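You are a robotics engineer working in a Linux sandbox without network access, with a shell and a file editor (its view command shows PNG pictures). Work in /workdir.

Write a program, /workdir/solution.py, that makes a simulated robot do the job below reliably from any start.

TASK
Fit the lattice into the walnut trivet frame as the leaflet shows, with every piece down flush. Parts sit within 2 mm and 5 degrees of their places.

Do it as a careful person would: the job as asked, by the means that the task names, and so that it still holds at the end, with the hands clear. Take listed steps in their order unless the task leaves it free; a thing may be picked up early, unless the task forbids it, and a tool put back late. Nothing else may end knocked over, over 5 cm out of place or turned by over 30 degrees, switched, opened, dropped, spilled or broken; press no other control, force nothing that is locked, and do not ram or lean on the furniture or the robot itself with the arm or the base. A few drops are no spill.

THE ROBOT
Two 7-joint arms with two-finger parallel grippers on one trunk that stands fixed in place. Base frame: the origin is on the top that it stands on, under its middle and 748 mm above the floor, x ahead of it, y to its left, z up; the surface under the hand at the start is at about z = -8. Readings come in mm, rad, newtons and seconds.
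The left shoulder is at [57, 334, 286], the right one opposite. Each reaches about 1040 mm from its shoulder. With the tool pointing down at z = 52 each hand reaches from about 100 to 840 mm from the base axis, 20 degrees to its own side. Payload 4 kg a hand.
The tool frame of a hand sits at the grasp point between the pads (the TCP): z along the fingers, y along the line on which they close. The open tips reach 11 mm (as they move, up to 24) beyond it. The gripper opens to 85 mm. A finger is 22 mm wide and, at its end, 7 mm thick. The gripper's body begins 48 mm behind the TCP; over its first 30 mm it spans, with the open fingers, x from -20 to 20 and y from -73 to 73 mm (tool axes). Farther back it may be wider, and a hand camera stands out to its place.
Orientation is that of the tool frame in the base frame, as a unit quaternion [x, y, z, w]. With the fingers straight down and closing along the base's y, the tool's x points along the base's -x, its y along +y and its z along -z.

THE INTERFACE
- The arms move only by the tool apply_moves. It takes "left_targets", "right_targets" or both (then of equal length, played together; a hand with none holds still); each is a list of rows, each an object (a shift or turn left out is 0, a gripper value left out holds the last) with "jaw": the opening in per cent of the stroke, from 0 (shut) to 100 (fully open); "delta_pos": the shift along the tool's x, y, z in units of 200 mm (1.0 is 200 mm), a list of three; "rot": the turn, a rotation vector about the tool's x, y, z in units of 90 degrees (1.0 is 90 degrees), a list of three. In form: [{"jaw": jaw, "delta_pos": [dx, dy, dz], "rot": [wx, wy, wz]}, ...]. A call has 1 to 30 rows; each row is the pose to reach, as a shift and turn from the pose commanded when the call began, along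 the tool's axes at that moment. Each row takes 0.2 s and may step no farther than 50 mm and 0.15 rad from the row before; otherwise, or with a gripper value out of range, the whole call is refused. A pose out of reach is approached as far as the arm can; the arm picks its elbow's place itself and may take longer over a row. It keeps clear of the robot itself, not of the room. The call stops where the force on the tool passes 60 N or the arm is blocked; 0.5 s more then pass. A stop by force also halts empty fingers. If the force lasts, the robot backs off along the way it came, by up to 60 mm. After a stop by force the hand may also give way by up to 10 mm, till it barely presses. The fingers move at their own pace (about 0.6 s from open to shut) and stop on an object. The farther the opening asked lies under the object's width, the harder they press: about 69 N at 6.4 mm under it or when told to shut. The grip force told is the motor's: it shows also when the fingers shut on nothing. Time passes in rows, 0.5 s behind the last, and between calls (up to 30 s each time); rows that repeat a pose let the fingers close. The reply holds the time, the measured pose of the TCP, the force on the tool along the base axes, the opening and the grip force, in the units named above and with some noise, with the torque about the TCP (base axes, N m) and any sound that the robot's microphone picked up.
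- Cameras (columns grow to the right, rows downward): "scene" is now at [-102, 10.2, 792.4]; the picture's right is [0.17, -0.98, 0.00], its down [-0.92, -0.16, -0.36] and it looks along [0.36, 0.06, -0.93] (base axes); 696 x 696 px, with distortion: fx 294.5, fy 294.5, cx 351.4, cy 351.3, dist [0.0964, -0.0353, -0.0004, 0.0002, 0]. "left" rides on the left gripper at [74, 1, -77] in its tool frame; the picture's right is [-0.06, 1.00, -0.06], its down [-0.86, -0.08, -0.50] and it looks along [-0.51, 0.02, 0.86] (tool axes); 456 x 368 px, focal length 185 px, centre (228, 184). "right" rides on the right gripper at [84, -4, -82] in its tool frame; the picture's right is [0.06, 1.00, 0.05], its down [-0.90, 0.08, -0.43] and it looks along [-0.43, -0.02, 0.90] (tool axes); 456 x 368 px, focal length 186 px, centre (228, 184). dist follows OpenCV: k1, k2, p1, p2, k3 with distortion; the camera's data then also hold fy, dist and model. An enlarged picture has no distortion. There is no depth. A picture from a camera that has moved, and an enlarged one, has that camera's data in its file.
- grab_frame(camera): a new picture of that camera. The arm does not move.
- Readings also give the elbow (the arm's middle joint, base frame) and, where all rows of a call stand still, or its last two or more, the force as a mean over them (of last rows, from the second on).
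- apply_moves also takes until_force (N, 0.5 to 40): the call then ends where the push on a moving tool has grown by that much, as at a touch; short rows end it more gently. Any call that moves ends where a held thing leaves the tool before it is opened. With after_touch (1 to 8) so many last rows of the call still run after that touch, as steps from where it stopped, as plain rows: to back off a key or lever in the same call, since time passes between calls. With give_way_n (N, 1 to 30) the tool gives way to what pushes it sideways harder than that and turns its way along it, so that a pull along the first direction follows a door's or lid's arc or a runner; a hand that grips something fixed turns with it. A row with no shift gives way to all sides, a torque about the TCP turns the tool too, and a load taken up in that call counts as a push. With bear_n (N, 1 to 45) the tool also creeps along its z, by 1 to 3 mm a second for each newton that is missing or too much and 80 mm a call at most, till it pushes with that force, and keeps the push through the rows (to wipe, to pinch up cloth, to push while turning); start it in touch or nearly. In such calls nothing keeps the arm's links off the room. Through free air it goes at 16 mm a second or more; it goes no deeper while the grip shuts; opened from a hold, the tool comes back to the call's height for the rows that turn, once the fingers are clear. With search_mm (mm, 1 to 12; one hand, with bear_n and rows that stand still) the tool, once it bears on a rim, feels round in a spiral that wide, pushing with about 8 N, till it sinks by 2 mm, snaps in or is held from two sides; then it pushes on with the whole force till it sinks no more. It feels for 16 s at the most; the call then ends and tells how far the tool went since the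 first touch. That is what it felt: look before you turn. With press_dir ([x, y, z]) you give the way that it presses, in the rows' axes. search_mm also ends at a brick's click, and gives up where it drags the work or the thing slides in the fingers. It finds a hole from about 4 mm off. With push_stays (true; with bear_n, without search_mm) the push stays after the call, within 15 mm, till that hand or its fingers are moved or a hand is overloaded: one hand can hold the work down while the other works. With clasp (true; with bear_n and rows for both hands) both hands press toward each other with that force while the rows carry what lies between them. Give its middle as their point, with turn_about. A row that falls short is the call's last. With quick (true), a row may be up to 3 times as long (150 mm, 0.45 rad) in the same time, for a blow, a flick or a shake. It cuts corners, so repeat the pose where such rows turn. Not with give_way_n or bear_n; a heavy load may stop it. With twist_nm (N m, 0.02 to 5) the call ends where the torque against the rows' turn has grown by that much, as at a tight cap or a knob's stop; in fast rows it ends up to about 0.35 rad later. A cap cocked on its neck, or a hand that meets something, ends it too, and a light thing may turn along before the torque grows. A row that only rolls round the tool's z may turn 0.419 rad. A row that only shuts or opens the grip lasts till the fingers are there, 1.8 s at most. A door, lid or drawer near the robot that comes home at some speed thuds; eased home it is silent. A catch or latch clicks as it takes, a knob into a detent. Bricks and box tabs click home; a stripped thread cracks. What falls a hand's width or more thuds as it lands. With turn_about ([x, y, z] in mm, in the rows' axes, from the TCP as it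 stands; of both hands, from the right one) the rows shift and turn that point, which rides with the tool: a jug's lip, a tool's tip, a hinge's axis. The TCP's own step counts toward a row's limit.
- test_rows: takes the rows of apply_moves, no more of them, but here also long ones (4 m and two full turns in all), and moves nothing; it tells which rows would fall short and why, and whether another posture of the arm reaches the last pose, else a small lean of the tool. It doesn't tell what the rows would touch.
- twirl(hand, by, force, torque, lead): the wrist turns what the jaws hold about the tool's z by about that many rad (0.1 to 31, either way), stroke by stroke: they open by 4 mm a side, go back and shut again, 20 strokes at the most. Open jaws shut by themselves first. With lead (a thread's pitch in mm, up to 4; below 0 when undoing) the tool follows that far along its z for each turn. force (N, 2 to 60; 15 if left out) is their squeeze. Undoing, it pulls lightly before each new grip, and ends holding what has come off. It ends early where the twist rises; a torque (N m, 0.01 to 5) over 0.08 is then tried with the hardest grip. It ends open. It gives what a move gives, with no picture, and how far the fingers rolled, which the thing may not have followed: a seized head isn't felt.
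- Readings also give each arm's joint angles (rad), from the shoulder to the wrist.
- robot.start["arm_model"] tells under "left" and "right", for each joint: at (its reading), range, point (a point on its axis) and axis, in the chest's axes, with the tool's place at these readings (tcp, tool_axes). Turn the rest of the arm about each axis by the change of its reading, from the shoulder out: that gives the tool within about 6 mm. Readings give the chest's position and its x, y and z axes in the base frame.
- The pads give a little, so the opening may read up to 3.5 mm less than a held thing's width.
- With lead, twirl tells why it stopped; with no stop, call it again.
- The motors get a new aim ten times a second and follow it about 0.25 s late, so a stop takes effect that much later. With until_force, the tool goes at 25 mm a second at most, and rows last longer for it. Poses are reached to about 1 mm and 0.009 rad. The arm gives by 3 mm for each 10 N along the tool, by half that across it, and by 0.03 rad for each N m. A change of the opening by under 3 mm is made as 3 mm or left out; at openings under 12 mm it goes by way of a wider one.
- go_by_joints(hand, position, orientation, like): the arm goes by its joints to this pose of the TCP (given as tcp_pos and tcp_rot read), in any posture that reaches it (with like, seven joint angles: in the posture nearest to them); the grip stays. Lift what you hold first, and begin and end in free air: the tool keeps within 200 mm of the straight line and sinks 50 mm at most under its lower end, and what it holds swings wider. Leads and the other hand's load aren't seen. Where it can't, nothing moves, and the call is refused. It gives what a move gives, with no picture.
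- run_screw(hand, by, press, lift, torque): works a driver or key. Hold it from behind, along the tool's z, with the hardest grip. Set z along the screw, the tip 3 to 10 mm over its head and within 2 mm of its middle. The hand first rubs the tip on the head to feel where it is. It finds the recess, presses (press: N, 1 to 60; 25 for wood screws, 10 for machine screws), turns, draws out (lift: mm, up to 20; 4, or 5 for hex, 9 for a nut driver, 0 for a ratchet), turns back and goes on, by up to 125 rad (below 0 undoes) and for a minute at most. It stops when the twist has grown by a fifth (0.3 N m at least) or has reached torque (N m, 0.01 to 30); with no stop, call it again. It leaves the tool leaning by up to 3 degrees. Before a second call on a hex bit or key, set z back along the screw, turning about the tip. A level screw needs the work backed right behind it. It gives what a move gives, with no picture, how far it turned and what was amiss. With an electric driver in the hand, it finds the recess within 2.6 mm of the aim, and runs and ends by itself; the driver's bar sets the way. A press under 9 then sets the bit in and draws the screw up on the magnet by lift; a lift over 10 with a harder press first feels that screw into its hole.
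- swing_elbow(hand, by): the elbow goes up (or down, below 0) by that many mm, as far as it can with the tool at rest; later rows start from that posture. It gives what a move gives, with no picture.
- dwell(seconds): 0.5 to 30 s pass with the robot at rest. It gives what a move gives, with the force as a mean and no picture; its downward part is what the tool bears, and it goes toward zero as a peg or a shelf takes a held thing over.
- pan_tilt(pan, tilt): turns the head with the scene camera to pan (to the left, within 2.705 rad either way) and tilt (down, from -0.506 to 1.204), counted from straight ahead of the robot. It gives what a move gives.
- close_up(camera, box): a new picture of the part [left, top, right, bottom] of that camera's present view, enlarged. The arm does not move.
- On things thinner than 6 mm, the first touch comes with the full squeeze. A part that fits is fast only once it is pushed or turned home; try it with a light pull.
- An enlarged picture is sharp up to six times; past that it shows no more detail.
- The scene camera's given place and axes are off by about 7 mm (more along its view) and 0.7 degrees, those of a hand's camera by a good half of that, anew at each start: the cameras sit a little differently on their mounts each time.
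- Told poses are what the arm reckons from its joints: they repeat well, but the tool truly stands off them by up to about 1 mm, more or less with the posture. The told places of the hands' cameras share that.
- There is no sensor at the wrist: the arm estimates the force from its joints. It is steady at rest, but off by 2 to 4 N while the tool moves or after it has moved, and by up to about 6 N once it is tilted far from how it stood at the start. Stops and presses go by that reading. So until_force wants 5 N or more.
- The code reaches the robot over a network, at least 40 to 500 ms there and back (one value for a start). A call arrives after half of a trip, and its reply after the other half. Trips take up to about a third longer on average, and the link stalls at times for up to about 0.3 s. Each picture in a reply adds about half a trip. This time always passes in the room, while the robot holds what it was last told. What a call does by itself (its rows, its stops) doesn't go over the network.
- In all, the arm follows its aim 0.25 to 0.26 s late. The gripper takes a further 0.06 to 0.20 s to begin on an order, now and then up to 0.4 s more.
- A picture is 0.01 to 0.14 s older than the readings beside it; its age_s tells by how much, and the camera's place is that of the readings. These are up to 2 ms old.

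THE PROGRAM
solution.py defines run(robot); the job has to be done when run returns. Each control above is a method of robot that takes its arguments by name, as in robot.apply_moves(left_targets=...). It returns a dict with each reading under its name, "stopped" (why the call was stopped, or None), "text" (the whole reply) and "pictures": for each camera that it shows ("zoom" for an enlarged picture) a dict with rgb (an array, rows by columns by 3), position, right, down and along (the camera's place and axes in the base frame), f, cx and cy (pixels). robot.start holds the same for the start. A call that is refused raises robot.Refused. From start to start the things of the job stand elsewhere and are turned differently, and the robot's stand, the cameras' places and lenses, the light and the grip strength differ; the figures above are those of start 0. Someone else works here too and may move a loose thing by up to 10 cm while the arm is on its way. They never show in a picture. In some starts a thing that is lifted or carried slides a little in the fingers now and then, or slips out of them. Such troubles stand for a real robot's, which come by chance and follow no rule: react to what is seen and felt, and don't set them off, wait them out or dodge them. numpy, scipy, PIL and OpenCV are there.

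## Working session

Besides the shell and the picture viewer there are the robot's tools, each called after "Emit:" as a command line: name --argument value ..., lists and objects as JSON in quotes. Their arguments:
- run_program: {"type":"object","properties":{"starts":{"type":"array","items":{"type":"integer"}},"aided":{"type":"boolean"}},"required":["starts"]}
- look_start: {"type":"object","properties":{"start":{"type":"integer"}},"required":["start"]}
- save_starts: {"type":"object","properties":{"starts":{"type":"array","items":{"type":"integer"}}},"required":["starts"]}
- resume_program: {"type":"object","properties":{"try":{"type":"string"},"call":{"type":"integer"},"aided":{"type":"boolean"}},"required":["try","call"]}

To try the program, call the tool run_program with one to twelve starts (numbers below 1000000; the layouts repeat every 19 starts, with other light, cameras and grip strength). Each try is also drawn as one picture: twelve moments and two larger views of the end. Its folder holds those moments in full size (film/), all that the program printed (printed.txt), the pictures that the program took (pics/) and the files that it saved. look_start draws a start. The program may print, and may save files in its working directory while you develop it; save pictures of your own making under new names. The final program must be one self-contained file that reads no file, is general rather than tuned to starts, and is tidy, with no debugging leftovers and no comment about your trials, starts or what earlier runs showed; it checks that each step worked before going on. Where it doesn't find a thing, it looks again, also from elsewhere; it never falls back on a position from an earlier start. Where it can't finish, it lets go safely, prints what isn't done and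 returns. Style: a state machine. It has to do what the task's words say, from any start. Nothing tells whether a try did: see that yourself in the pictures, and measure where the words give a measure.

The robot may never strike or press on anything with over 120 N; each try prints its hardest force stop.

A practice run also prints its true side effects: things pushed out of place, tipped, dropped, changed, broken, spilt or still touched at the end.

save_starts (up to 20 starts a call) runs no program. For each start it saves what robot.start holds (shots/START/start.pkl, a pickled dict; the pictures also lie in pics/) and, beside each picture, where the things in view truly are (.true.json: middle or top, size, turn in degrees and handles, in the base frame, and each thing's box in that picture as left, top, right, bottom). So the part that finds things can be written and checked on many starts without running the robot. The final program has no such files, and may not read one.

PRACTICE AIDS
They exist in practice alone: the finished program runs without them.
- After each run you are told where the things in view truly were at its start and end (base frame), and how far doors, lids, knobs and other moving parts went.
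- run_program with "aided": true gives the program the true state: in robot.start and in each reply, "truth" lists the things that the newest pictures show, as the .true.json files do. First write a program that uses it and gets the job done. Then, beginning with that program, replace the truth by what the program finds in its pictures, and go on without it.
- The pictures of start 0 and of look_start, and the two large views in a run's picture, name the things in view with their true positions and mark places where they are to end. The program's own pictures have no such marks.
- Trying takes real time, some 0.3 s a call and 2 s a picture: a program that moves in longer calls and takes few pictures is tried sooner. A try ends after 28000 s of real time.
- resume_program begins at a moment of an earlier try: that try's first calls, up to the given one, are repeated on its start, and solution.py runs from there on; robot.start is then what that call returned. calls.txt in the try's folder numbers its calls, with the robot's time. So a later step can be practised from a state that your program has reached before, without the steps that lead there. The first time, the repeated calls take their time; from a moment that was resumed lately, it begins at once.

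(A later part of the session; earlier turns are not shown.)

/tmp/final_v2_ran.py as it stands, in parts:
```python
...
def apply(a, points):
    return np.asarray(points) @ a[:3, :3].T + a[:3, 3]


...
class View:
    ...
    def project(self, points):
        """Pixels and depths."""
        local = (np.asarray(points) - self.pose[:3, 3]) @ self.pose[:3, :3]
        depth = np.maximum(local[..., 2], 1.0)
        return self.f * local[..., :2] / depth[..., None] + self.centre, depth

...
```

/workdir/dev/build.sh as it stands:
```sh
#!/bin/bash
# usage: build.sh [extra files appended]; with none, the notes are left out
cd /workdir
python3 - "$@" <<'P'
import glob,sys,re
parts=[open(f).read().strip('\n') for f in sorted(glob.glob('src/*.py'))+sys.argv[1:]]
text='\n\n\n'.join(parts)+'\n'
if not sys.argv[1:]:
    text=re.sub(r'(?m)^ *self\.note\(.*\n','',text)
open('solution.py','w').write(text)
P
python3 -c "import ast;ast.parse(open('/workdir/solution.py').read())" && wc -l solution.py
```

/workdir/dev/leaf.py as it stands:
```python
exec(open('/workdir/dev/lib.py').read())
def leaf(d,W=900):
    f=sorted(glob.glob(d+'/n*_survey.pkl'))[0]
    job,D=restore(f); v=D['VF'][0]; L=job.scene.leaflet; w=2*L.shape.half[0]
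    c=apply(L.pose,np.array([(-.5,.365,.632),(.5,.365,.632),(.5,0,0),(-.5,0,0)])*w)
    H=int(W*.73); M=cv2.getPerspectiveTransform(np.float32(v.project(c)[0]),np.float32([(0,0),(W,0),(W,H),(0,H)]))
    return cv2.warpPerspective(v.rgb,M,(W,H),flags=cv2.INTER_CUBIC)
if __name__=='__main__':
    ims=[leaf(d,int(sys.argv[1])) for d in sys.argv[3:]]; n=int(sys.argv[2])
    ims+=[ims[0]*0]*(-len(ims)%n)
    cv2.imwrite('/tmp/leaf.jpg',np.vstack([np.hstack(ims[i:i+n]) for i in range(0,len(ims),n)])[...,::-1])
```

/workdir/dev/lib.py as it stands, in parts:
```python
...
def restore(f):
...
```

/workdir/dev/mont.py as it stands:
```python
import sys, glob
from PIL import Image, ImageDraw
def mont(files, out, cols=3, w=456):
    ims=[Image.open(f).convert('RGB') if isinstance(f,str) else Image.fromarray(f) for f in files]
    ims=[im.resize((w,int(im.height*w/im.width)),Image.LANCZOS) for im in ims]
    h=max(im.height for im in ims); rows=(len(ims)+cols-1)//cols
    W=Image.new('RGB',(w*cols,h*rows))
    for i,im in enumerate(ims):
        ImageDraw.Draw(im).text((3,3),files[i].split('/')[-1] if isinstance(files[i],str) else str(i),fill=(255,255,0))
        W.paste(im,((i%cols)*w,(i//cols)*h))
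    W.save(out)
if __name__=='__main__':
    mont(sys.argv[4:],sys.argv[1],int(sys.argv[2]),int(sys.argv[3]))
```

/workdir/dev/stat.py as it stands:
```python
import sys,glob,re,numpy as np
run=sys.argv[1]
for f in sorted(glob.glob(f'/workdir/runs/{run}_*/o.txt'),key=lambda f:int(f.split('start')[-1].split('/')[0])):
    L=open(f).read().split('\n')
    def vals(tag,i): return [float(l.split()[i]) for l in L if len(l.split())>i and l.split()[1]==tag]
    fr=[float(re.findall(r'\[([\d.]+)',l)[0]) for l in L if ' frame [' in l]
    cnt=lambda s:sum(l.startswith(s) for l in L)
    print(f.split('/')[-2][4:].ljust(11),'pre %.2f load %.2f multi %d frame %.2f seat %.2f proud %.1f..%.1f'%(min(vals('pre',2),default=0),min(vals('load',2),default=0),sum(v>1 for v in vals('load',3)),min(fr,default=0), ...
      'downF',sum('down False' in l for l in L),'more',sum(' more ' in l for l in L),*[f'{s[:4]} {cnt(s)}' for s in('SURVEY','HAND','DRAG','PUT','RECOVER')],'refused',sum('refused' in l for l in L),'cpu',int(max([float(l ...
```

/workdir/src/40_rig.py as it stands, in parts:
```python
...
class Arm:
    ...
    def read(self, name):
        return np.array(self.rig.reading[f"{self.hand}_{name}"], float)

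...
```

Emit:
run_program --starts '[81096,81021,81091,81047,81092,81000,81012,81076,81023,81027,81022,81050]' --aided false

```text
start 81096: the program ran to its end; ended at 790 s after 723 calls; force stops 0; side effects: none; picture: runs/044_start81096/film.png
truly, at the start (base frame, mm): long lattice strip middle [215.0, 147.0, 3.0], turned -95.0 degrees; long lattice strip middle [333.0, 167.0, 12.0], turned 91.0 degrees; long lattice strip middle [382.0, 168.0, 12.0], turned 91.0 degrees; long lattice strip middle [430.0, 169.0, 12.0], turned 91.0 degrees; cherry corner brace middle [174.0, -363.0, 3.0], turned -100.0 degrees; cherry corner brace middle [499.0, -161.0, 15.0], turned 83.0 degrees; cherry corner brace middle [396.0, -249.0, 3.0], turned 153.0 degrees; cherry corner brace middle [270.0, -419.0, 3.0], turned 107.0 degrees; red notched brace middle [203.0, -168.0, 3.0], turned 39.0 degrees; red notched brace middle [463.0, -457.0, 12.0], turned 98.0 degrees; trivet leaflet middle [653.0, 16.0, 131.0], turned -77.0 degrees; brace holder middle [404.0, -414.0, 2.0], turned -82.0 degrees; walnut trivet frame middle [374.0, -83.0, 17.0], turned -86.0 degrees; strip holder middle [358.0, 167.0, 2.0], turned -89.0 degrees
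truly, at the end (base frame, mm): 
INSERT: the part slipped out of the fingers
The far lower strip is in.
The near lower strip is in.
The left upper strip is in.
The right upper strip is in.
The lower red brace is in.
The upper red brace is in.
The far left corner brace is in.
The far right corner brace is in.
The near left corner brace is in.
The near right corner brace is in.
Done: every piece is in and down flush.

start 81021: the program ran to its end; ended at 773 s after 761 calls; force stops 0; side effects: none; picture: runs/044_start81021/film.png
truly, at the start (base frame, mm): long lattice strip middle [119.0, 148.0, 4.0], turned -20.0 degrees; long lattice strip middle [543.0, 173.0, 4.0], turned 103.0 degrees; long lattice strip middle [270.0, 274.0, 14.0], turned 99.0 degrees; long lattice strip middle [321.0, 282.0, 14.0], turned 99.0 degrees; cherry corner brace middle [248.0, -355.0, 13.0], turned -162.0 degrees; cherry corner brace middle [226.0, -57.0, 4.0], turned -70.0 degrees; cherry corner brace middle [326.0, -425.0, -2.0], turned -165.0 degrees; cherry corner brace middle [177.0, -128.0, -2.0], turned 96.0 degrees; red notched brace middle [513.0, -341.0, 4.0], turned -38.0 degrees; red notched brace middle [392.0, -350.0, 14.0], turned 90.0 degrees; brace holder middle [335.0, -296.0, 3.0], turned -90.0 degrees; trivet leaflet middle [677.0, -152.0, 125.0], turned -92.0 degrees; walnut trivet frame middle [375.0, -24.0, 19.0], turned -90.0 degrees
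truly, at the end (base frame, mm): 
The far lower strip is in.
The near lower strip is in.
The left upper strip is in.
The right upper strip is in.
The lower red brace is in.
The upper red brace is in.
The far left corner brace is in.
The far right corner brace is in.
The near left corner brace is in.
The near right corner brace is in.
Done: every piece is in and down flush.

start 81091: the program ran to its end; ended at 1103 s after 788 calls; force stops 0; side effects: none; picture: runs/044_start81091/film.png
truly, at the start (base frame, mm): long lattice strip middle [115.0, 109.0, 1.0], turned 24.0 degrees; long lattice strip middle [319.0, 335.0, 9.0], turned 84.0 degrees; long lattice strip middle [361.0, 260.0, 9.0], turned 85.0 degrees; long lattice strip middle [411.0, 256.0, 9.0], turned 85.0 degrees; cherry corner brace middle [123.0, -225.0, 1.0], turned 106.0 degrees; cherry corner brace middle [339.0, -435.0, 1.0], turned -26.0 degrees; cherry corner brace middle [229.0, -405.0, -6.0], turned -84.0 degrees; cherry corner brace middle [428.0, -200.0, -6.0], turned -49.0 degrees; red notched brace middle [355.0, -145.0, -6.0], turned -4.0 degrees; red notched brace middle [373.0, -322.0, 9.0], turned 91.0 degrees; walnut trivet frame middle [334.0, 5.0, 15.0], turned -89.0 degrees; trivet leaflet middle [601.0, -85.0, 121.0], turned -78.0 degrees; strip holder middle [337.0, 263.0, -1.0], turned -95.0 degrees; brace holder middle [318.0, -271.0, -1.0], turned -89.0 degrees
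truly, at the end (base frame, mm): 
The far lower strip is in.
The near lower strip is in.
The left upper strip is in.
The right upper strip is in.
The lower red brace is in.
The upper red brace is in.
The far left corner brace is in.
The far right corner brace is in.
The near left corner brace is in.
The near right corner brace is in.
Done: every piece is in and down flush.

start 81047: the program ran to its end; ended at 690 s after 632 calls; force stops 0; side effects: none; picture: runs/044_start81047/film.png
truly, at the start (base frame, mm): long lattice strip middle [125.0, 252.0, 1.0], turned -4.0 degrees; long lattice strip middle [330.0, 318.0, 10.0], turned 97.0 degrees; long lattice strip middle [379.0, 324.0, 10.0], turned 97.0 degrees; long lattice strip middle [428.0, 330.0, 10.0], turned 97.0 degrees; cherry corner brace middle [84.0, 15.0, 1.0], turned 90.0 degrees; cherry corner brace middle [451.0, -160.0, 1.0], turned -49.0 degrees; cherry corner brace middle [175.0, -179.0, 1.0], turned -164.0 degrees; cherry corner brace middle [201.0, -276.0, 1.0], turned -88.0 degrees; red notched brace middle [300.0, -105.0, 1.0], turned -170.0 degrees; red notched brace middle [389.0, -285.0, 10.0], turned 95.0 degrees; trivet leaflet middle [615.0, 5.0, 123.0], turned -93.0 degrees; strip holder middle [355.0, 321.0, 0.0], turned -83.0 degrees; walnut trivet frame middle [308.0, 53.0, 16.0], turned -89.0 degrees; brace holder middle [330.0, -239.0, 0.0], turned -85.0 degrees
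truly, at the end (base frame, mm): long lattice strip middle [276.0, 52.0, 18.0], turned -89.0 degrees; long lattice strip middle [338.0, 53.0, 18.0], turned 91.0 degrees; long lattice strip middle [308.0, 22.0, 18.0], turned 1.0 degrees; long lattice strip middle [307.0, 83.0, 18.0], turned 1.0 degrees; cherry corner brace middle [247.0, -9.0, 18.0], turned 136.0 degrees; cherry corner brace middle [245.0, 112.0, 18.0], turned -134.0 degrees; cherry corner brace middle [367.0, 115.0, 18.0], turned -44.0 degrees; cherry corner brace middle [370.0, -8.0, 18.0], turned -134.0 degrees; red notched brace middle [308.0, 52.0, 18.0], turned -44.0 degrees; red notched brace middle [308.0, 52.0, 18.0], turned 46.0 degrees; strip holder middle [353.0, 321.0, 0.0], turned -83.0 degrees
The far lower strip is in.
The near lower strip is in.
The left upper strip is in.
The right upper strip is in.
The lower red brace is in.
The upper red brace is in.
The far left corner brace is in.
The far right corner brace is in.
The near left corner brace is in.
The near right corner brace is in.
Done: every piece is in and down flush.

start 81092: the program ran to its end; ended at 930 s after 711 calls; force stops 0; side effects: none; picture: runs/044_start81092/film.png
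truly, at the start (base frame, mm): long lattice strip middle [498.0, 164.0, 1.0], turned 94.0 degrees; long lattice strip middle [448.0, 364.0, 1.0], turned 110.0 degrees; long lattice strip middle [276.0, 293.0, 10.0], turned 99.0 degrees; long lattice strip middle [326.0, 301.0, 10.0], turned 99.0 degrees; cherry corner brace middle [212.0, -36.0, 1.0], turned 137.0 degrees; cherry corner brace middle [421.0, -142.0, 1.0], turned -3.0 degrees; cherry corner brace middle [231.0, -223.0, 1.0], turned -54.0 degrees; cherry corner brace middle [537.0, -317.0, 1.0], turned -175.0 degrees; red notched brace middle [237.0, -139.0, 10.0], turned -178.0 degrees; red notched brace middle [452.0, -323.0, 10.0], turned 102.0 degrees; walnut trivet frame middle [369.0, -5.0, 16.0], turned -83.0 degrees; trivet leaflet middle [642.0, 6.0, 119.0], turned -81.0 degrees; brace holder middle [388.0, -284.0, 0.0], turned -78.0 degrees; strip holder middle [251.0, 289.0, 0.0], turned -81.0 degrees
truly, at the end (base frame, mm): 
The far lower strip is in.
The near lower strip is in.
The left upper strip is in.
The right upper strip is in.
The lower red brace is in.
The upper red brace is in.
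The far left corner brace is in.
The far right corner brace is in.
INSERT: the part slipped out of the fingers
The near left corner brace is in.
The near right corner brace is in.
Done: every piece is in and down flush.

start 81000: the program ran to its end; ended at 667 s after 654 calls; force stops 0; side effects: none; picture: runs/044_start81000/film.png
truly, at the start (base frame, mm): long lattice strip middle [471.0, 367.0, 2.0], turned 106.0 degrees; long lattice strip middle [189.0, 157.0, -4.0], turned 81.0 degrees; long lattice strip middle [344.0, 340.0, 12.0], turned 93.0 degrees; long lattice strip middle [395.0, 343.0, 12.0], turned 93.0 degrees; cherry corner brace middle [239.0, -62.0, 15.0], turned -165.0 degrees; cherry corner brace middle [492.0, -114.0, 2.0], turned -138.0 degrees; cherry corner brace middle [115.0, -170.0, 2.0], turned 86.0 degrees; cherry corner brace middle [236.0, -160.0, 2.0], turned 159.0 degrees; red notched brace middle [353.0, -128.0, 12.0], turned -165.0 degrees; red notched brace middle [436.0, -226.0, 12.0], turned 101.0 degrees; walnut trivet frame middle [354.0, 65.0, 17.0], turned -87.0 degrees; brace holder middle [371.0, -185.0, 1.0], turned -79.0 degrees; trivet leaflet middle [644.0, 87.0, 128.0], turned -89.0 degrees; strip holder middle [318.0, 339.0, 1.0], turned -87.0 degrees
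truly, at the end (base frame, mm): long lattice strip middle [386.0, 67.0, 20.0], turned 93.0 degrees; long lattice strip middle [322.0, 63.0, 20.0], turned 93.0 degrees; long lattice strip middle [355.0, 33.0, 20.0], turned 3.0 degrees; long lattice strip middle [352.0, 97.0, 20.0], turned 3.0 degrees; cherry corner brace middle [413.0, 132.0, 20.0], turned -42.0 degrees; cherry corner brace middle [286.0, 124.0, 20.0], turned -131.0 degrees; cherry corner brace middle [294.0, -2.0, 20.0], turned 138.0 degrees; cherry corner brace middle [421.0, 5.0, 20.0], turned -132.0 degrees; red notched brace middle [354.0, 65.0, 20.0], turned 138.0 degrees; red notched brace middle [354.0, 65.0, 20.0], turned 48.0 degrees; strip holder middle [318.0, 339.0, 1.0], turned -87.0 degrees
The far lower strip is in.
The near lower strip is in.
The left upper strip is in.
The right upper strip is in.
The lower red brace is in.
The upper red brace is in.
The far left corner brace is in.
The far right corner brace is in.
The near left corner brace is in.
The near right corner brace is in.
Done: every piece is in and down flush.

start 81012: the program ran to its end; ended at 753 s after 747 calls; force stops 0; side effects: none; picture: runs/044_start81012/film.png
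truly, at the start (base frame, mm): long lattice strip middle [260.0, -285.0, 14.0], turned 95.0 degrees; long lattice strip middle [311.0, -280.0, 14.0], turned 95.0 degrees; long lattice strip middle [362.0, -276.0, 14.0], turned 95.0 degrees; long lattice strip middle [414.0, -271.0, 14.0], turned 95.0 degrees; cherry corner brace middle [121.0, -199.0, 4.0], turned -25.0 degrees; cherry corner brace middle [263.0, -391.0, 14.0], turned 161.0 degrees; cherry corner brace middle [201.0, -113.0, -2.0], turned 64.0 degrees; cherry corner brace middle [569.0, -291.0, 4.0], turned 77.0 degrees; red notched brace middle [400.0, 384.0, 14.0], turned -16.0 degrees; red notched brace middle [421.0, 239.0, 14.0], turned 108.0 degrees; strip holder middle [337.0, -278.0, 3.0], turned -85.0 degrees; walnut trivet frame middle [359.0, -5.0, 19.0], turned -90.0 degrees; trivet leaflet middle [631.0, 11.0, 132.0], turned -88.0 degrees; brace holder middle [350.0, 272.0, 3.0], turned -72.0 degrees
truly, at the end (base frame, mm): long lattice strip middle [327.0, -5.0, 22.0], turned 90.0 degrees; long lattice strip middle [391.0, -6.0, 22.0], turned 90.0 degrees; long lattice strip middle [359.0, 27.0, 22.0], turned 180.0 degrees; long lattice strip middle [359.0, -38.0, 22.0], turned 180.0 degrees; cherry corner brace middle [424.0, 58.0, 22.0], turned -45.0 degrees; cherry corner brace middle [294.0, -69.0, 22.0], turned -45.0 degrees; cherry corner brace middle [295.0, 59.0, 22.0], turned 45.0 degrees; cherry corner brace middle [422.0, -70.0, 22.0], turned -135.0 degrees; red notched brace middle [359.0, -5.0, 22.0], turned -45.0 degrees; red notched brace middle [359.0, -5.0, 22.0], turned 44.0 degrees
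The far lower strip is in.
The near lower strip is in.
The left upper strip is in.
The right upper strip is in.
The lower red brace is in.
The upper red brace is in.
The far left corner brace is in.
The far right corner brace is in.
INSERT: the part slipped out of the fingers
The near left corner brace is in.
The near right corner brace is in.
Done: every piece is in and down flush.

start 81076: the program ran to its end; ended at 584 s after 651 calls; force stops 0; side effects: none; picture: runs/044_start81076/film.png
truly, at the start (base frame, mm): long lattice strip middle [471.0, 367.0, 2.0], turned 106.0 degrees; long lattice strip middle [190.0, 156.0, -4.0], turned 82.0 degrees; long lattice strip middle [344.0, 340.0, 12.0], turned 93.0 degrees; long lattice strip middle [395.0, 343.0, 12.0], turned 93.0 degrees; cherry corner brace middle [239.0, -62.0, 15.0], turned -165.0 degrees; cherry corner brace middle [492.0, -114.0, 2.0], turned -138.0 degrees; cherry corner brace middle [115.0, -170.0, 2.0], turned 86.0 degrees; cherry corner brace middle [236.0, -160.0, 2.0], turned 159.0 degrees; red notched brace middle [353.0, -128.0, 12.0], turned -165.0 degrees; red notched brace middle [436.0, -226.0, 12.0], turned 101.0 degrees; walnut trivet frame middle [354.0, 65.0, 17.0], turned -87.0 degrees; brace holder middle [371.0, -185.0, 1.0], turned -79.0 degrees; trivet leaflet middle [644.0, 87.0, 128.0], turned -89.0 degrees; strip holder middle [318.0, 339.0, 1.0], turned -87.0 degrees
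truly, at the end (base frame, mm): 
The far lower strip is in.
The near lower strip is in.
The left upper strip is in.
The right upper strip is in.
The lower red brace is in.
The upper red brace is in.
The far left corner brace is in.
The far right corner brace is in.
The near left corner brace is in.
The near right corner brace is in.
Done: every piece is in and down flush.

start 81023: the program ran to its end; ended at 751 s after 747 calls; force stops 0; side effects: none; picture: runs/044_start81023/film.png
truly, at the start (base frame, mm): long lattice strip middle [-1.0, 515.0, 3.0], turned -65.0 degrees; long lattice strip middle [400.0, 628.0, -4.0], turned 90.0 degrees; long lattice strip middle [300.0, 558.0, 12.0], turned 95.0 degrees; long lattice strip middle [352.0, 563.0, 12.0], turned 95.0 degrees; cherry corner brace middle [146.0, 43.0, 3.0], turned 128.0 degrees; cherry corner brace middle [501.0, -160.0, 3.0], turned -105.0 degrees; cherry corner brace middle [186.0, -45.0, 3.0], turned 67.0 degrees; cherry corner brace middle [63.0, -128.0, 3.0], turned 47.0 degrees; red notched brace middle [427.0, -105.0, 3.0], turned 97.0 degrees; red notched brace middle [357.0, -65.0, 12.0], turned 98.0 degrees; brace holder middle [292.0, -19.0, 1.0], turned -82.0 degrees; walnut trivet frame middle [286.0, 243.0, 18.0], turned -85.0 degrees; trivet leaflet middle [563.0, 304.0, 120.0], turned -90.0 degrees; strip holder middle [273.0, 556.0, 1.0], turned -85.0 degrees
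truly, at the end (base frame, mm): 
The far lower strip is in.
HAND_OVER: the part slipped out of the fingers
The near lower strip is in.
The left upper strip is in.
The right upper strip is in.
The lower red brace is in.
The upper red brace is in.
The far left corner brace is in.
The far right corner brace is in.
The near left corner brace is in.
The near right corner brace is in.
Done: every piece is in and down flush.

start 81027: the program ran to its end; ended at 828 s after 716 calls; force stops 0; side effects: none; picture: runs/044_start81027/film.png
truly, at the start (base frame, mm): long lattice strip middle [243.0, 368.0, 14.0], turned -34.0 degrees; long lattice strip middle [365.0, 322.0, 17.0], turned 97.0 degrees; long lattice strip middle [417.0, 328.0, 17.0], turned 97.0 degrees; long lattice strip middle [470.0, 334.0, 17.0], turned 97.0 degrees; cherry corner brace middle [286.0, -433.0, 8.0], turned 107.0 degrees; cherry corner brace middle [296.0, -298.0, 17.0], turned 24.0 degrees; cherry corner brace middle [320.0, -155.0, 19.0], turned -94.0 degrees; cherry corner brace middle [574.0, -294.0, 8.0], turned -119.0 degrees; red notched brace middle [561.0, -216.0, 8.0], turned 27.0 degrees; red notched brace middle [425.0, -321.0, 17.0], turned -75.0 degrees; walnut trivet frame middle [347.0, 7.0, 23.0], turned -84.0 degrees; trivet leaflet middle [651.0, 47.0, 122.0], turned -81.0 degrees; strip holder middle [391.0, 325.0, 6.0], turned -83.0 degrees; brace holder middle [354.0, -282.0, 6.0], turned -75.0 degrees
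truly, at the end (base frame, mm): 
The far lower strip is in.
The near lower strip is in.
The left upper strip is in.
The right upper strip is in.
The lower red brace is in.
The upper red brace is in.
The far left corner brace is in.
PICK: the part slipped out of the fingers
The far right corner brace is in.
The near left corner brace is in.
The near right corner brace is in.
Done: every piece is in and down flush.

start 81022: the program ran to its end; ended at 768 s after 741 calls; force stops 0; side effects: none; picture: runs/044_start81022/film.png
truly, at the start (base frame, mm): long lattice strip middle [246.0, 378.0, 14.0], turned 169.0 degrees; long lattice strip middle [336.0, 549.0, 15.0], turned -167.0 degrees; long lattice strip middle [482.0, 410.0, 19.0], turned 62.0 degrees; long lattice strip middle [529.0, 384.0, 19.0], turned 62.0 degrees; cherry corner brace middle [218.0, 39.0, 2.0], turned 84.0 degrees; cherry corner brace middle [364.0, -302.0, 2.0], turned -174.0 degrees; cherry corner brace middle [528.0, -137.0, 2.0], turned 147.0 degrees; cherry corner brace middle [192.0, -109.0, 9.0], turned 46.0 degrees; red notched brace middle [543.0, 129.0, 2.0], turned -112.0 degrees; red notched brace middle [424.0, -182.0, 19.0], turned 86.0 degrees; brace holder middle [369.0, -122.0, 8.0], turned -94.0 degrees; walnut trivet frame middle [382.0, 130.0, 25.0], turned -94.0 degrees; strip holder middle [458.0, 423.0, 8.0], turned -118.0 degrees; trivet leaflet middle [696.0, 148.0, 132.0], turned -93.0 degrees
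truly, at the end (base frame, mm): 
The far lower strip is in.
The near lower strip is in.
The left upper strip is in.
The right upper strip is in.
The lower red brace is in.
The upper red brace is in.
The far left corner brace is in.
The far right corner brace is in.
The near left corner brace is in.
The near right corner brace is in.
Done: every piece is in and down flush.

start 81050: the program ran to its end; ended at 702 s after 756 calls; force stops 0; side effects: none; picture: runs/044_start81050/film.png
truly, at the start (base frame, mm): long lattice strip middle [260.0, -285.0, 14.0], turned 95.0 degrees; long lattice strip middle [311.0, -280.0, 14.0], turned 95.0 degrees; long lattice strip middle [362.0, -276.0, 14.0], turned 95.0 degrees; long lattice strip middle [414.0, -271.0, 14.0], turned 95.0 degrees; cherry corner brace middle [120.0, -199.0, 4.0], turned -25.0 degrees; cherry corner brace middle [262.0, -391.0, 14.0], turned 161.0 degrees; cherry corner brace middle [198.0, -112.0, -2.0], turned 64.0 degrees; cherry corner brace middle [569.0, -291.0, 4.0], turned 77.0 degrees; red notched brace middle [400.0, 384.0, 14.0], turned -16.0 degrees; red notched brace middle [421.0, 239.0, 14.0], turned 108.0 degrees; walnut trivet frame middle [359.0, -5.0, 19.0], turned -90.0 degrees; trivet leaflet middle [631.0, 10.0, 132.0], turned -88.0 degrees; strip holder middle [337.0, -278.0, 3.0], turned -85.0 degrees; brace holder middle [350.0, 272.0, 3.0], turned -72.0 degrees
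truly, at the end (base frame, mm): 
The far lower strip is in.
The near lower strip is in.
The left upper strip is in.
The right upper strip is in.
The lower red brace is in.
The upper red brace is in.
The far left corner brace is in.
The far right corner brace is in.
The near left corner brace is in.
PICK: the fingers didn't close on the part
The near right corner brace is in.
Done: every piece is in and down flush.
```

```bash
cd /workdir && python3 dev/stat.py 044 && grep -B7 -A10 "didn't close" runs/044_start81050/o.txt | cut -c1-160; cat > dev/ends.py <<'P'
exec(open('/workdir/dev/lib.py').read())
ims=[]
for d in sorted(glob.glob(f'/workdir/runs/{sys.argv[1]}_*')):
    job,D=restore(sorted(glob.glob(d+'/n*_survey.pkl'))[-1]); v=D['VF'][0]
    c=apply(job.scene.frame.pose,np.array([(-1,1,0),(1,1,0),(1,-1,0),(-1,-1,0)])*135)
    M=cv2.getPerspectiveTransform(np.float32(v.project(c)[0]),np.float32([(0,0),(300,0),(300,300),(0,300)]))
    im=cv2.warpPerspective(v.rgb,M,(300,300),flags=cv2.INTER_CUBIC); cv2.putText(im,d.split('start')[1],(3,14),0,.5,(255,255,0)); ims.append(im)
ims+=[ims[0]*0]*(-len(ims)%4)
cv2.imwrite('/tmp/ends.jpg',np.vstack([np.hstack(ims[i:i+4]) for i in range(0,len(ims),4)])[...,::-1])
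P
python3 dev/ends.py 044; python3 dev/leaf.py 440 4 runs/044_*
```

```text
start81000  pre 0.79 load 0.72 multi 2 frame 0.72 seat 0.73 proud -0.2..0.2 downF 2 more 0 SURV 2 HAND 1 DRAG 0 PUT 0 RECO 0 refused 0 cpu 8
start81012  pre 0.82 load 0.73 multi 2 frame 0.71 seat 0.69 proud -0.2..0.2 downF 8 more 0 SURV 3 HAND 2 DRAG 0 PUT 0 RECO 1 refused 0 cpu 22
start81021  pre 0.84 load 0.74 multi 0 frame 0.69 seat 0.73 proud -0.2..0.2 downF 0 more 0 SURV 3 HAND 2 DRAG 1 PUT 0 RECO 0 refused 0 cpu 14
start81022  pre 0.77 load 0.76 multi 0 frame 0.64 seat 0.72 proud -0.2..0.3 downF 0 more 0 SURV 2 HAND 4 DRAG 0 PUT 0 RECO 0 refused 0 cpu 26
start81023  pre 0.85 load 0.71 multi 1 frame 0.78 seat 0.60 proud -0.2..0.5 downF 0 more 0 SURV 3 HAND 2 DRAG 0 PUT 0 RECO 1 refused 0 cpu 25
start81027  pre 0.85 load 0.72 multi 1 frame 0.75 seat 0.75 proud -0.2..0.1 downF 0 more 0 SURV 3 HAND 1 DRAG 0 PUT 0 RECO 1 refused 0 cpu 9
start81047  pre 0.82 load 0.72 multi 1 frame 0.54 seat 0.76 proud -0.5..0.4 downF 0 more 0 SURV 2 HAND 0 DRAG 0 PUT 0 RECO 0 refused 0 cpu 15
start81050  pre 0.77 load 0.73 multi 0 frame 0.66 seat 0.65 proud -0.5..0.2 downF 0 more 0 SURV 3 HAND 1 DRAG 0 PUT 0 RECO 1 refused 0 cpu 12
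start81076  pre 0.75 load 0.75 multi 0 frame 0.68 seat 0.75 proud -0.3..0.2 downF 1 more 0 SURV 2 HAND 1 DRAG 0 PUT 0 RECO 0 refused 0 cpu 18
start81091  pre 0.75 load 0.72 multi 0 frame 0.68 seat 0.79 proud -0.1..0.2 downF 0 more 0 SURV 3 HAND 4 DRAG 1 PUT 0 RECO 0 refused 2 cpu 18
start81092  pre 0.85 load 0.72 multi 2 frame 0.67 seat 0.71 proud -1.3..0.2 downF 0 more 0 SURV 3 HAND 1 DRAG 0 PUT 0 RECO 1 refused 0 cpu 12
start81096  pre 0.82 load 0.72 multi 1 frame 0.70 seat 0.76 proud -0.3..0.5 downF 1 more 0 SURV 3 HAND 1 DRAG 0 PUT 0 RECO 1 refused 0 cpu 19
  100 frame [0.76 0.72] <1.0 0.2 0.7|0.0 -0.1 -0.1> F [ 0. -0.  1.] w 12.9
  101 seated 0.73 0.20 <-0.2 0.6 0.3|-0.0 0.2 0.1> F [ 0. -0.  1.] w 12.9
CHOOSE t=545
  -> near right corner brace left [ 198. -112.   -2.] cost 4.6 off -29 lean -0 w 20 open 34
PICK t=545
  102 pre 0.84 <0.1 0.2 0.4|-0.3 0.0 -0.2> F [-1.  1. -1.] w 34.0
  103 at <0.4 0.2 1.7|-0.0 -0.2 0.1> F [-2.  2.  2.] w 34.0
  !! Setback("the fingers didn't close on the part") 
RECOVER t=571
SURVEY t=574
  104 survey [0.72 0.77 0.78] 1 F [-1.  0. -1.] w 85.3
  parts c[ 133 -157   -2]
  cpu 9
CHOOSE t=581
  -> near right corner brace left [ 133. -157.   -2.] cost 5.3 off 29 lean -0 w 20 open 34
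PICK t=581
  106 pre 0.82 <-0.2 -0.0 0.5|-0.1 0.1 -0.3> F [-0.  1. -2.] w 34.3
  107 at <0.2 0.0 1.9|-0.2 0.0 0.1> F [-1.  1.  2.] w 34.3
```

View /tmp/ends.jpg

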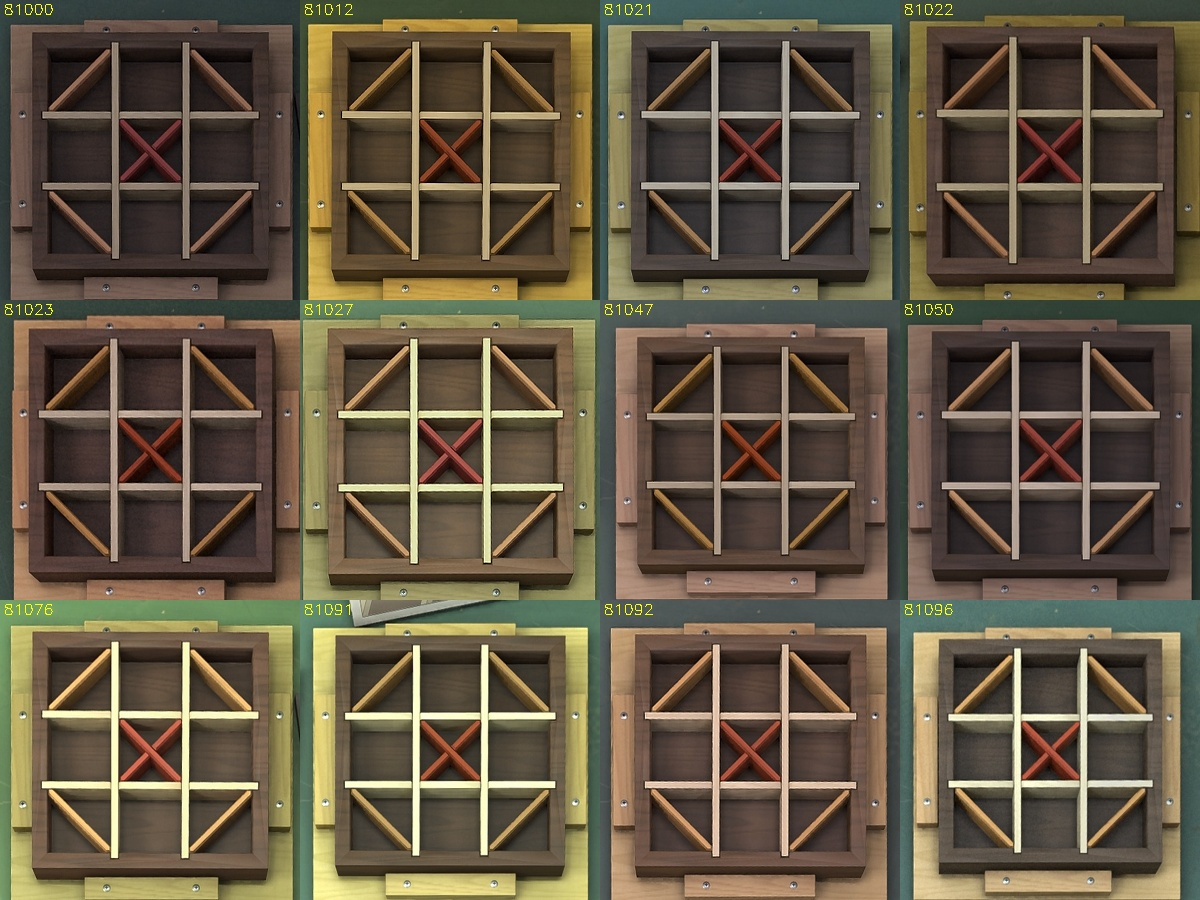

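View /tmp/leaf.jpg

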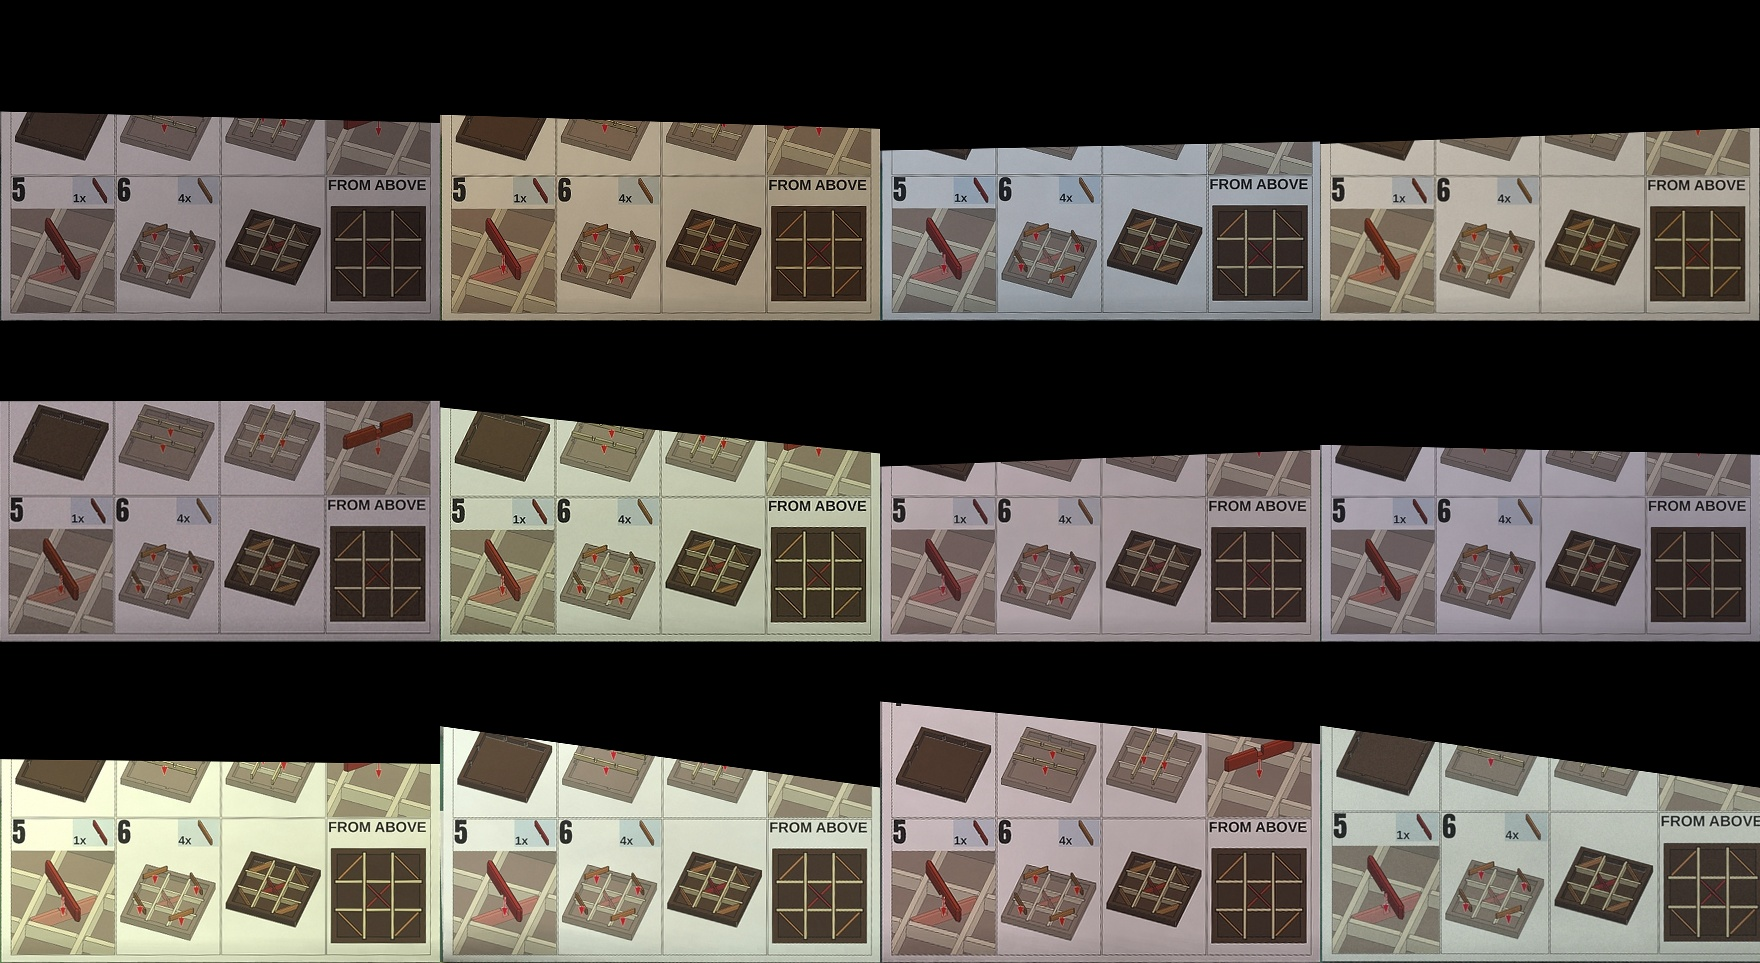

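```bash
cd /workdir && grep -B6 -A6 'down False' runs/044_start81012/o.txt | cut -c1-150; echo; grep -B9 -E 'seated [0-9.]+ -1\.' runs/044_start81092/o.txt | cut -c1-150; echo; grep -E ' (frame|cal|survey|first) ' runs/044_start81047/o.txt | cut -c1-90; echo; grep -h ' seated ' runs/02[6-9]*/o.txt runs/0[34]*/o.txt | awk '{print $4}' | sort -n | sed -n '1,12p;$p' | tr '\n' ' '; grep -h ' seated ' runs/02[6-9]*/o.txt runs/0[34]*/o.txt | wc -l
```

```text
  029 at <-0.2 -0.2 0.7|-0.2 -0.3 -0.0> F [3. 1. 0.] w 20.0
INSPECT t=221
  030 load 0.93 1 6.60 <0.3 0.3 0.3|-0.1 0.3 -0.1> F [-0.  1.  0.] w 5.9
INSERT t=221
  031 frame [0.82 0.7  0.76] <0.3 -0.2 0.1|0.0 -0.0 0.1> F [2. 1. 0.] w 5.9
  032 load 0.81 1 12.80 <0.1 -0.0 0.0|-0.3 -0.1 0.0> F [2. 1. 0.] w 5.9
  033 down False <-0.0 0.0 -0.5|0.0 0.0 0.0> <0.7 0.1 -17.7|-0.1 0.2 0.1> F [ 1.  0. -2.] w 5.9
  034 down False <-0.0 0.0 -0.5|0.0 0.0 0.0> <-0.8 0.7 -18.8|-0.1 0.0 0.1> F [ 2. -0. -1.] w 5.9
  035 down False <-0.0 0.0 -0.5|0.0 0.0 0.0> <1.6 0.7 -19.0|-0.1 0.1 0.1> F [3. 1. 0.] w 5.9
  036 down False <-0.0 0.0 -0.5|0.0 0.0 0.0> <-0.1 -1.2 -10.5|-0.0 0.3 0.1> F [ 2. -0. -1.] w 5.9
  037 down False <-0.0 0.0 -0.5|0.0 0.0 0.0> <0.6 0.9 -10.3|0.1 0.5 0.2> F [ 3. -0.  0.] w 5.9
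  038 down False <-0.0 0.0 -0.5|0.0 0.0 0.0> <-0.3 1.4 -9.0|0.2 0.5 0.4> F [ 4.  1. -1.] w 6.5
  039 down False <-0.0 0.0 -0.5|0.0 0.0 0.0> <-0.3 -1.2 -4.6|0.1 -0.2 0.2> F [ 2.  0. -0.] w 5.9
PRESS t=251
  040 press <0.6 0.1 -0.5|0.0 0.0 0.2> F [2. 1. 0.] w 12.7
  041 press <1.0 0.6 -0.4|-0.1 0.0 0.2> F [ 3.  1. -1.] w 12.7
  042 press <-0.7 0.7 -0.5|-0.1 0.0 0.2> F [ 2.  1. -1.] w 12.7
  043 frame [0.73 0.75] <-0.2 -0.3 -0.3|0.0 -0.0 -0.3> F [ 2.  1. -1.] w 12.7
  044 seated 0.98 0.00 <0.2 -0.2 0.0|-0.0 0.0 0.0> F [ 2.  1. -1.] w 12.7
--
  046 at <-0.1 0.8 0.1|-0.2 -0.3 -0.2> F [ 2. -1. -0.] w 20.0
INSPECT t=285
  047 load 0.91 1 6.71 <-0.3 0.3 -1.0|-0.2 0.0 0.1> F [ 2.  0. -0.] w 5.9
INSERT t=285
  048 frame [0.87 0.74 0.76] <-0.5 -0.3 -0.2|0.0 0.0 -0.3> F [ 2. -0. -2.] w 5.9
  049 load 0.84 1 10.11 <0.6 0.6 0.7|0.1 -0.1 0.1> F [ 2. -0. -2.] w 5.9
  050 down False <-0.0 -0.0 -0.5|0.0 0.0 0.0> <0.1 -0.1 -19.2|-0.1 -0.0 -0.1> F [3. 2. 0.] w 5.9
  051 down True <-0.0 -0.0 -0.5|0.0 0.0 0.0> <-1.7 0.3 -1.1|-0.0 0.1 0.0> F [ 4. -1. -1.] w 5.9
PRESS t=302
  052 press <-0.1 0.1 -0.4|0.1 -0.0 0.1> F [3. 2. 1.] w 12.7
  053 press <-0.0 1.3 -0.3|-0.5 0.0 0.1> F [ 3. -0.  1.] w 12.7
  054 press <-0.2 2.4 0.1|-0.3 0.1 0.2> F [-0.  1. 10.] w 13.2
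  055 frame [0.83 0.77] <0.7 -0.8 0.1|-0.0 -0.0 -0.2> F [2. 0. 1.] w 12.7

  113 load 0.81 1 0.00 <0.2 -0.3 0.2|0.2 0.2 -0.0> F [ 1.  1. -2.] w 6.1
INSERT t=840
  114 frame [0.69 0.71 0.65] <-0.2 -0.3 0.1|-0.0 0.0 -0.2> F [-1.  1.  1.] w 6.1
  115 load 0.79 1 0.00 <0.0 0.2 -0.6|0.5 -0.2 -0.0> F [-1.  1.  1.] w 6.1
  116 down True <-0.1 -0.0 -0.5|0.0 0.0 0.0> <-0.0 0.2 -0.9|-0.1 -0.0 -0.1> F [-2.  0. -0.] w 6.1
PRESS t=866
  117 press <0.1 0.1 -0.5|-0.0 0.1 -0.0> F [1. 1. 0.] w 13.0
  118 press <0.2 2.6 0.8|-0.6 0.2 0.1> F [-2.  0. 10.] w 13.3
  119 frame [0.84 0.71] <-0.3 0.2 0.1|-0.0 0.1 -0.2> F [ 0.  1. -1.] w 13.0
  120 seated 0.88 -1.30 <-0.3 -0.2 0.1|0.0 -0.1 0.2> F [ 0.  1. -1.] w 13.0

  000 first 0.81 <309.9 58.3 -6.2|0.0 0.0 -88.6> [629.6  429.32] <514.8 14.1 -6.2|-0.0 0.0
  003 cal [0.83 0.82 0.83 0.9  0.86 0.87 0.83 0.84 0.87] 0.98 <307.0 52.9 28.1|-0.0 0.0 -8
  004 survey [0.83 0.8  0.81] 10 F [ 2.  0. -1.] w 85.1
  009 frame [0.85 0.73 0.77] <0.0 -0.1 0.2|-0.0 0.0 -0.0> F [1. 1. 3.] w 6.1
  015 frame [0.85 0.74] <-0.3 0.0 0.4|0.0 0.0 -0.0> F [1. 1. 2.] w 12.8
  020 frame [0.79 0.74 0.76] <-0.1 -0.7 -0.0|0.0 -0.1 -0.0> F [2. 3. 0.] w 6.1
  026 frame [0.84 0.72] <-0.6 -1.0 -0.0|-0.0 0.1 0.1> F [ 1.  2. -1.] w 12.8
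  031 frame [0.8  0.73 0.72] <-0.9 0.2 -0.0|-0.1 -0.0 0.1> F [-1. -0.  1.] w 6.1
  037 frame [0.89 0.74] <-0.6 0.5 0.2|0.0 -0.1 -0.1> F [ 1. -1. -1.] w 12.8
  042 frame [0.79 0.74 0.71] <-0.7 0.3 -0.4|-0.1 -0.0 -0.0> F [ 0. -1.  1.] w 6.1
  048 frame [0.88 0.73] <-0.1 0.6 0.1|-0.0 -0.0 -0.1> F [ 2. -0.  0.] w 12.8
  053 frame [0.87 0.72 0.69] <-0.5 -0.0 -0.3|-0.0 -0.0 -0.1> F [-1. -2.  1.] w 6.1
  059 frame [0.8  0.69] <0.6 0.2 0.6|0.1 -0.0 -0.0> F [-0. -2. -1.] w 12.8
  064 frame [0.85 0.7  0.7 ] <-0.5 0.2 -0.6|-0.1 -0.0 -0.1> F [ 2. -0.  3.] w 6.1
  070 frame [0.82 0.73] <-0.4 0.2 0.1|-0.0 -0.0 -0.1> F [ 0. -1.  1.] w 12.8
  075 frame [0.83 0.72 0.71] <-0.3 0.2 -0.3|-0.0 0.0 -0.1> F [ 2. -1.  0.] w 6.1
  080 frame [0.91 0.74] <-0.0 0.0 0.4|0.0 -0.1 -0.1> F [ 1. -1.  1.] w 12.8
  085 frame [0.86 0.73 0.69] <-0.5 0.3 -0.3|0.0 -0.1 -0.1> F [ 1. -0.  2.] w 6.1
  090 frame [0.82 0.71] <0.0 0.5 -0.4|0.0 -0.0 -0.2> F [-1. -1.  0.] w 12.8
  095 frame [0.77 0.7  0.66] <0.1 -0.5 -0.0|-0.1 0.0 -0.1> F [ 1. -1.  2.] w 6.1
  100 frame [0.83 0.68] <0.4 -0.5 0.0|0.0 -0.1 -0.0> F [-0. -2.  1.] w 12.8
  105 frame [0.54 0.74 0.77] <0.2 -0.0 -0.3|-0.0 -0.1 0.0> F [ 1. -1. -2.] w 6.1
  110 frame [0.8  0.74] <0.7 -0.3 0.6|-0.1 0.1 0.0> F [ 3.  0. -1.] w 12.8
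  112 survey [0.75 0.76 0.78] 0 F [ 1.  2. -1.] w 84.8

-1.30 -0.90 -0.80 -0.80 -0.80 -0.60 -0.60 -0.60 -0.60 -0.60 -0.60 -0.60 0.60 717
```

```bash
cd /workdir && dev/build.sh && python3 dev/lint.py | tail -4; grep -c -i -E 'note\(|open\(|pickle|truth|imwrite|sleep' solution.py; awk 'length>120' solution.py | wc -l; cp solution.py keep/final_v4.py; rm -rf keep/src_v4; cp -r src keep/src_v4; md5sum solution.py
```

```text
2090 solution.py
set()
{'_'}
[]
['# A light thing looks a little wider on a dark ground; such widening must not count as nearness.']
0
0
9feb8aafdd5da0faf1c095cfe806cddb  solution.py
```

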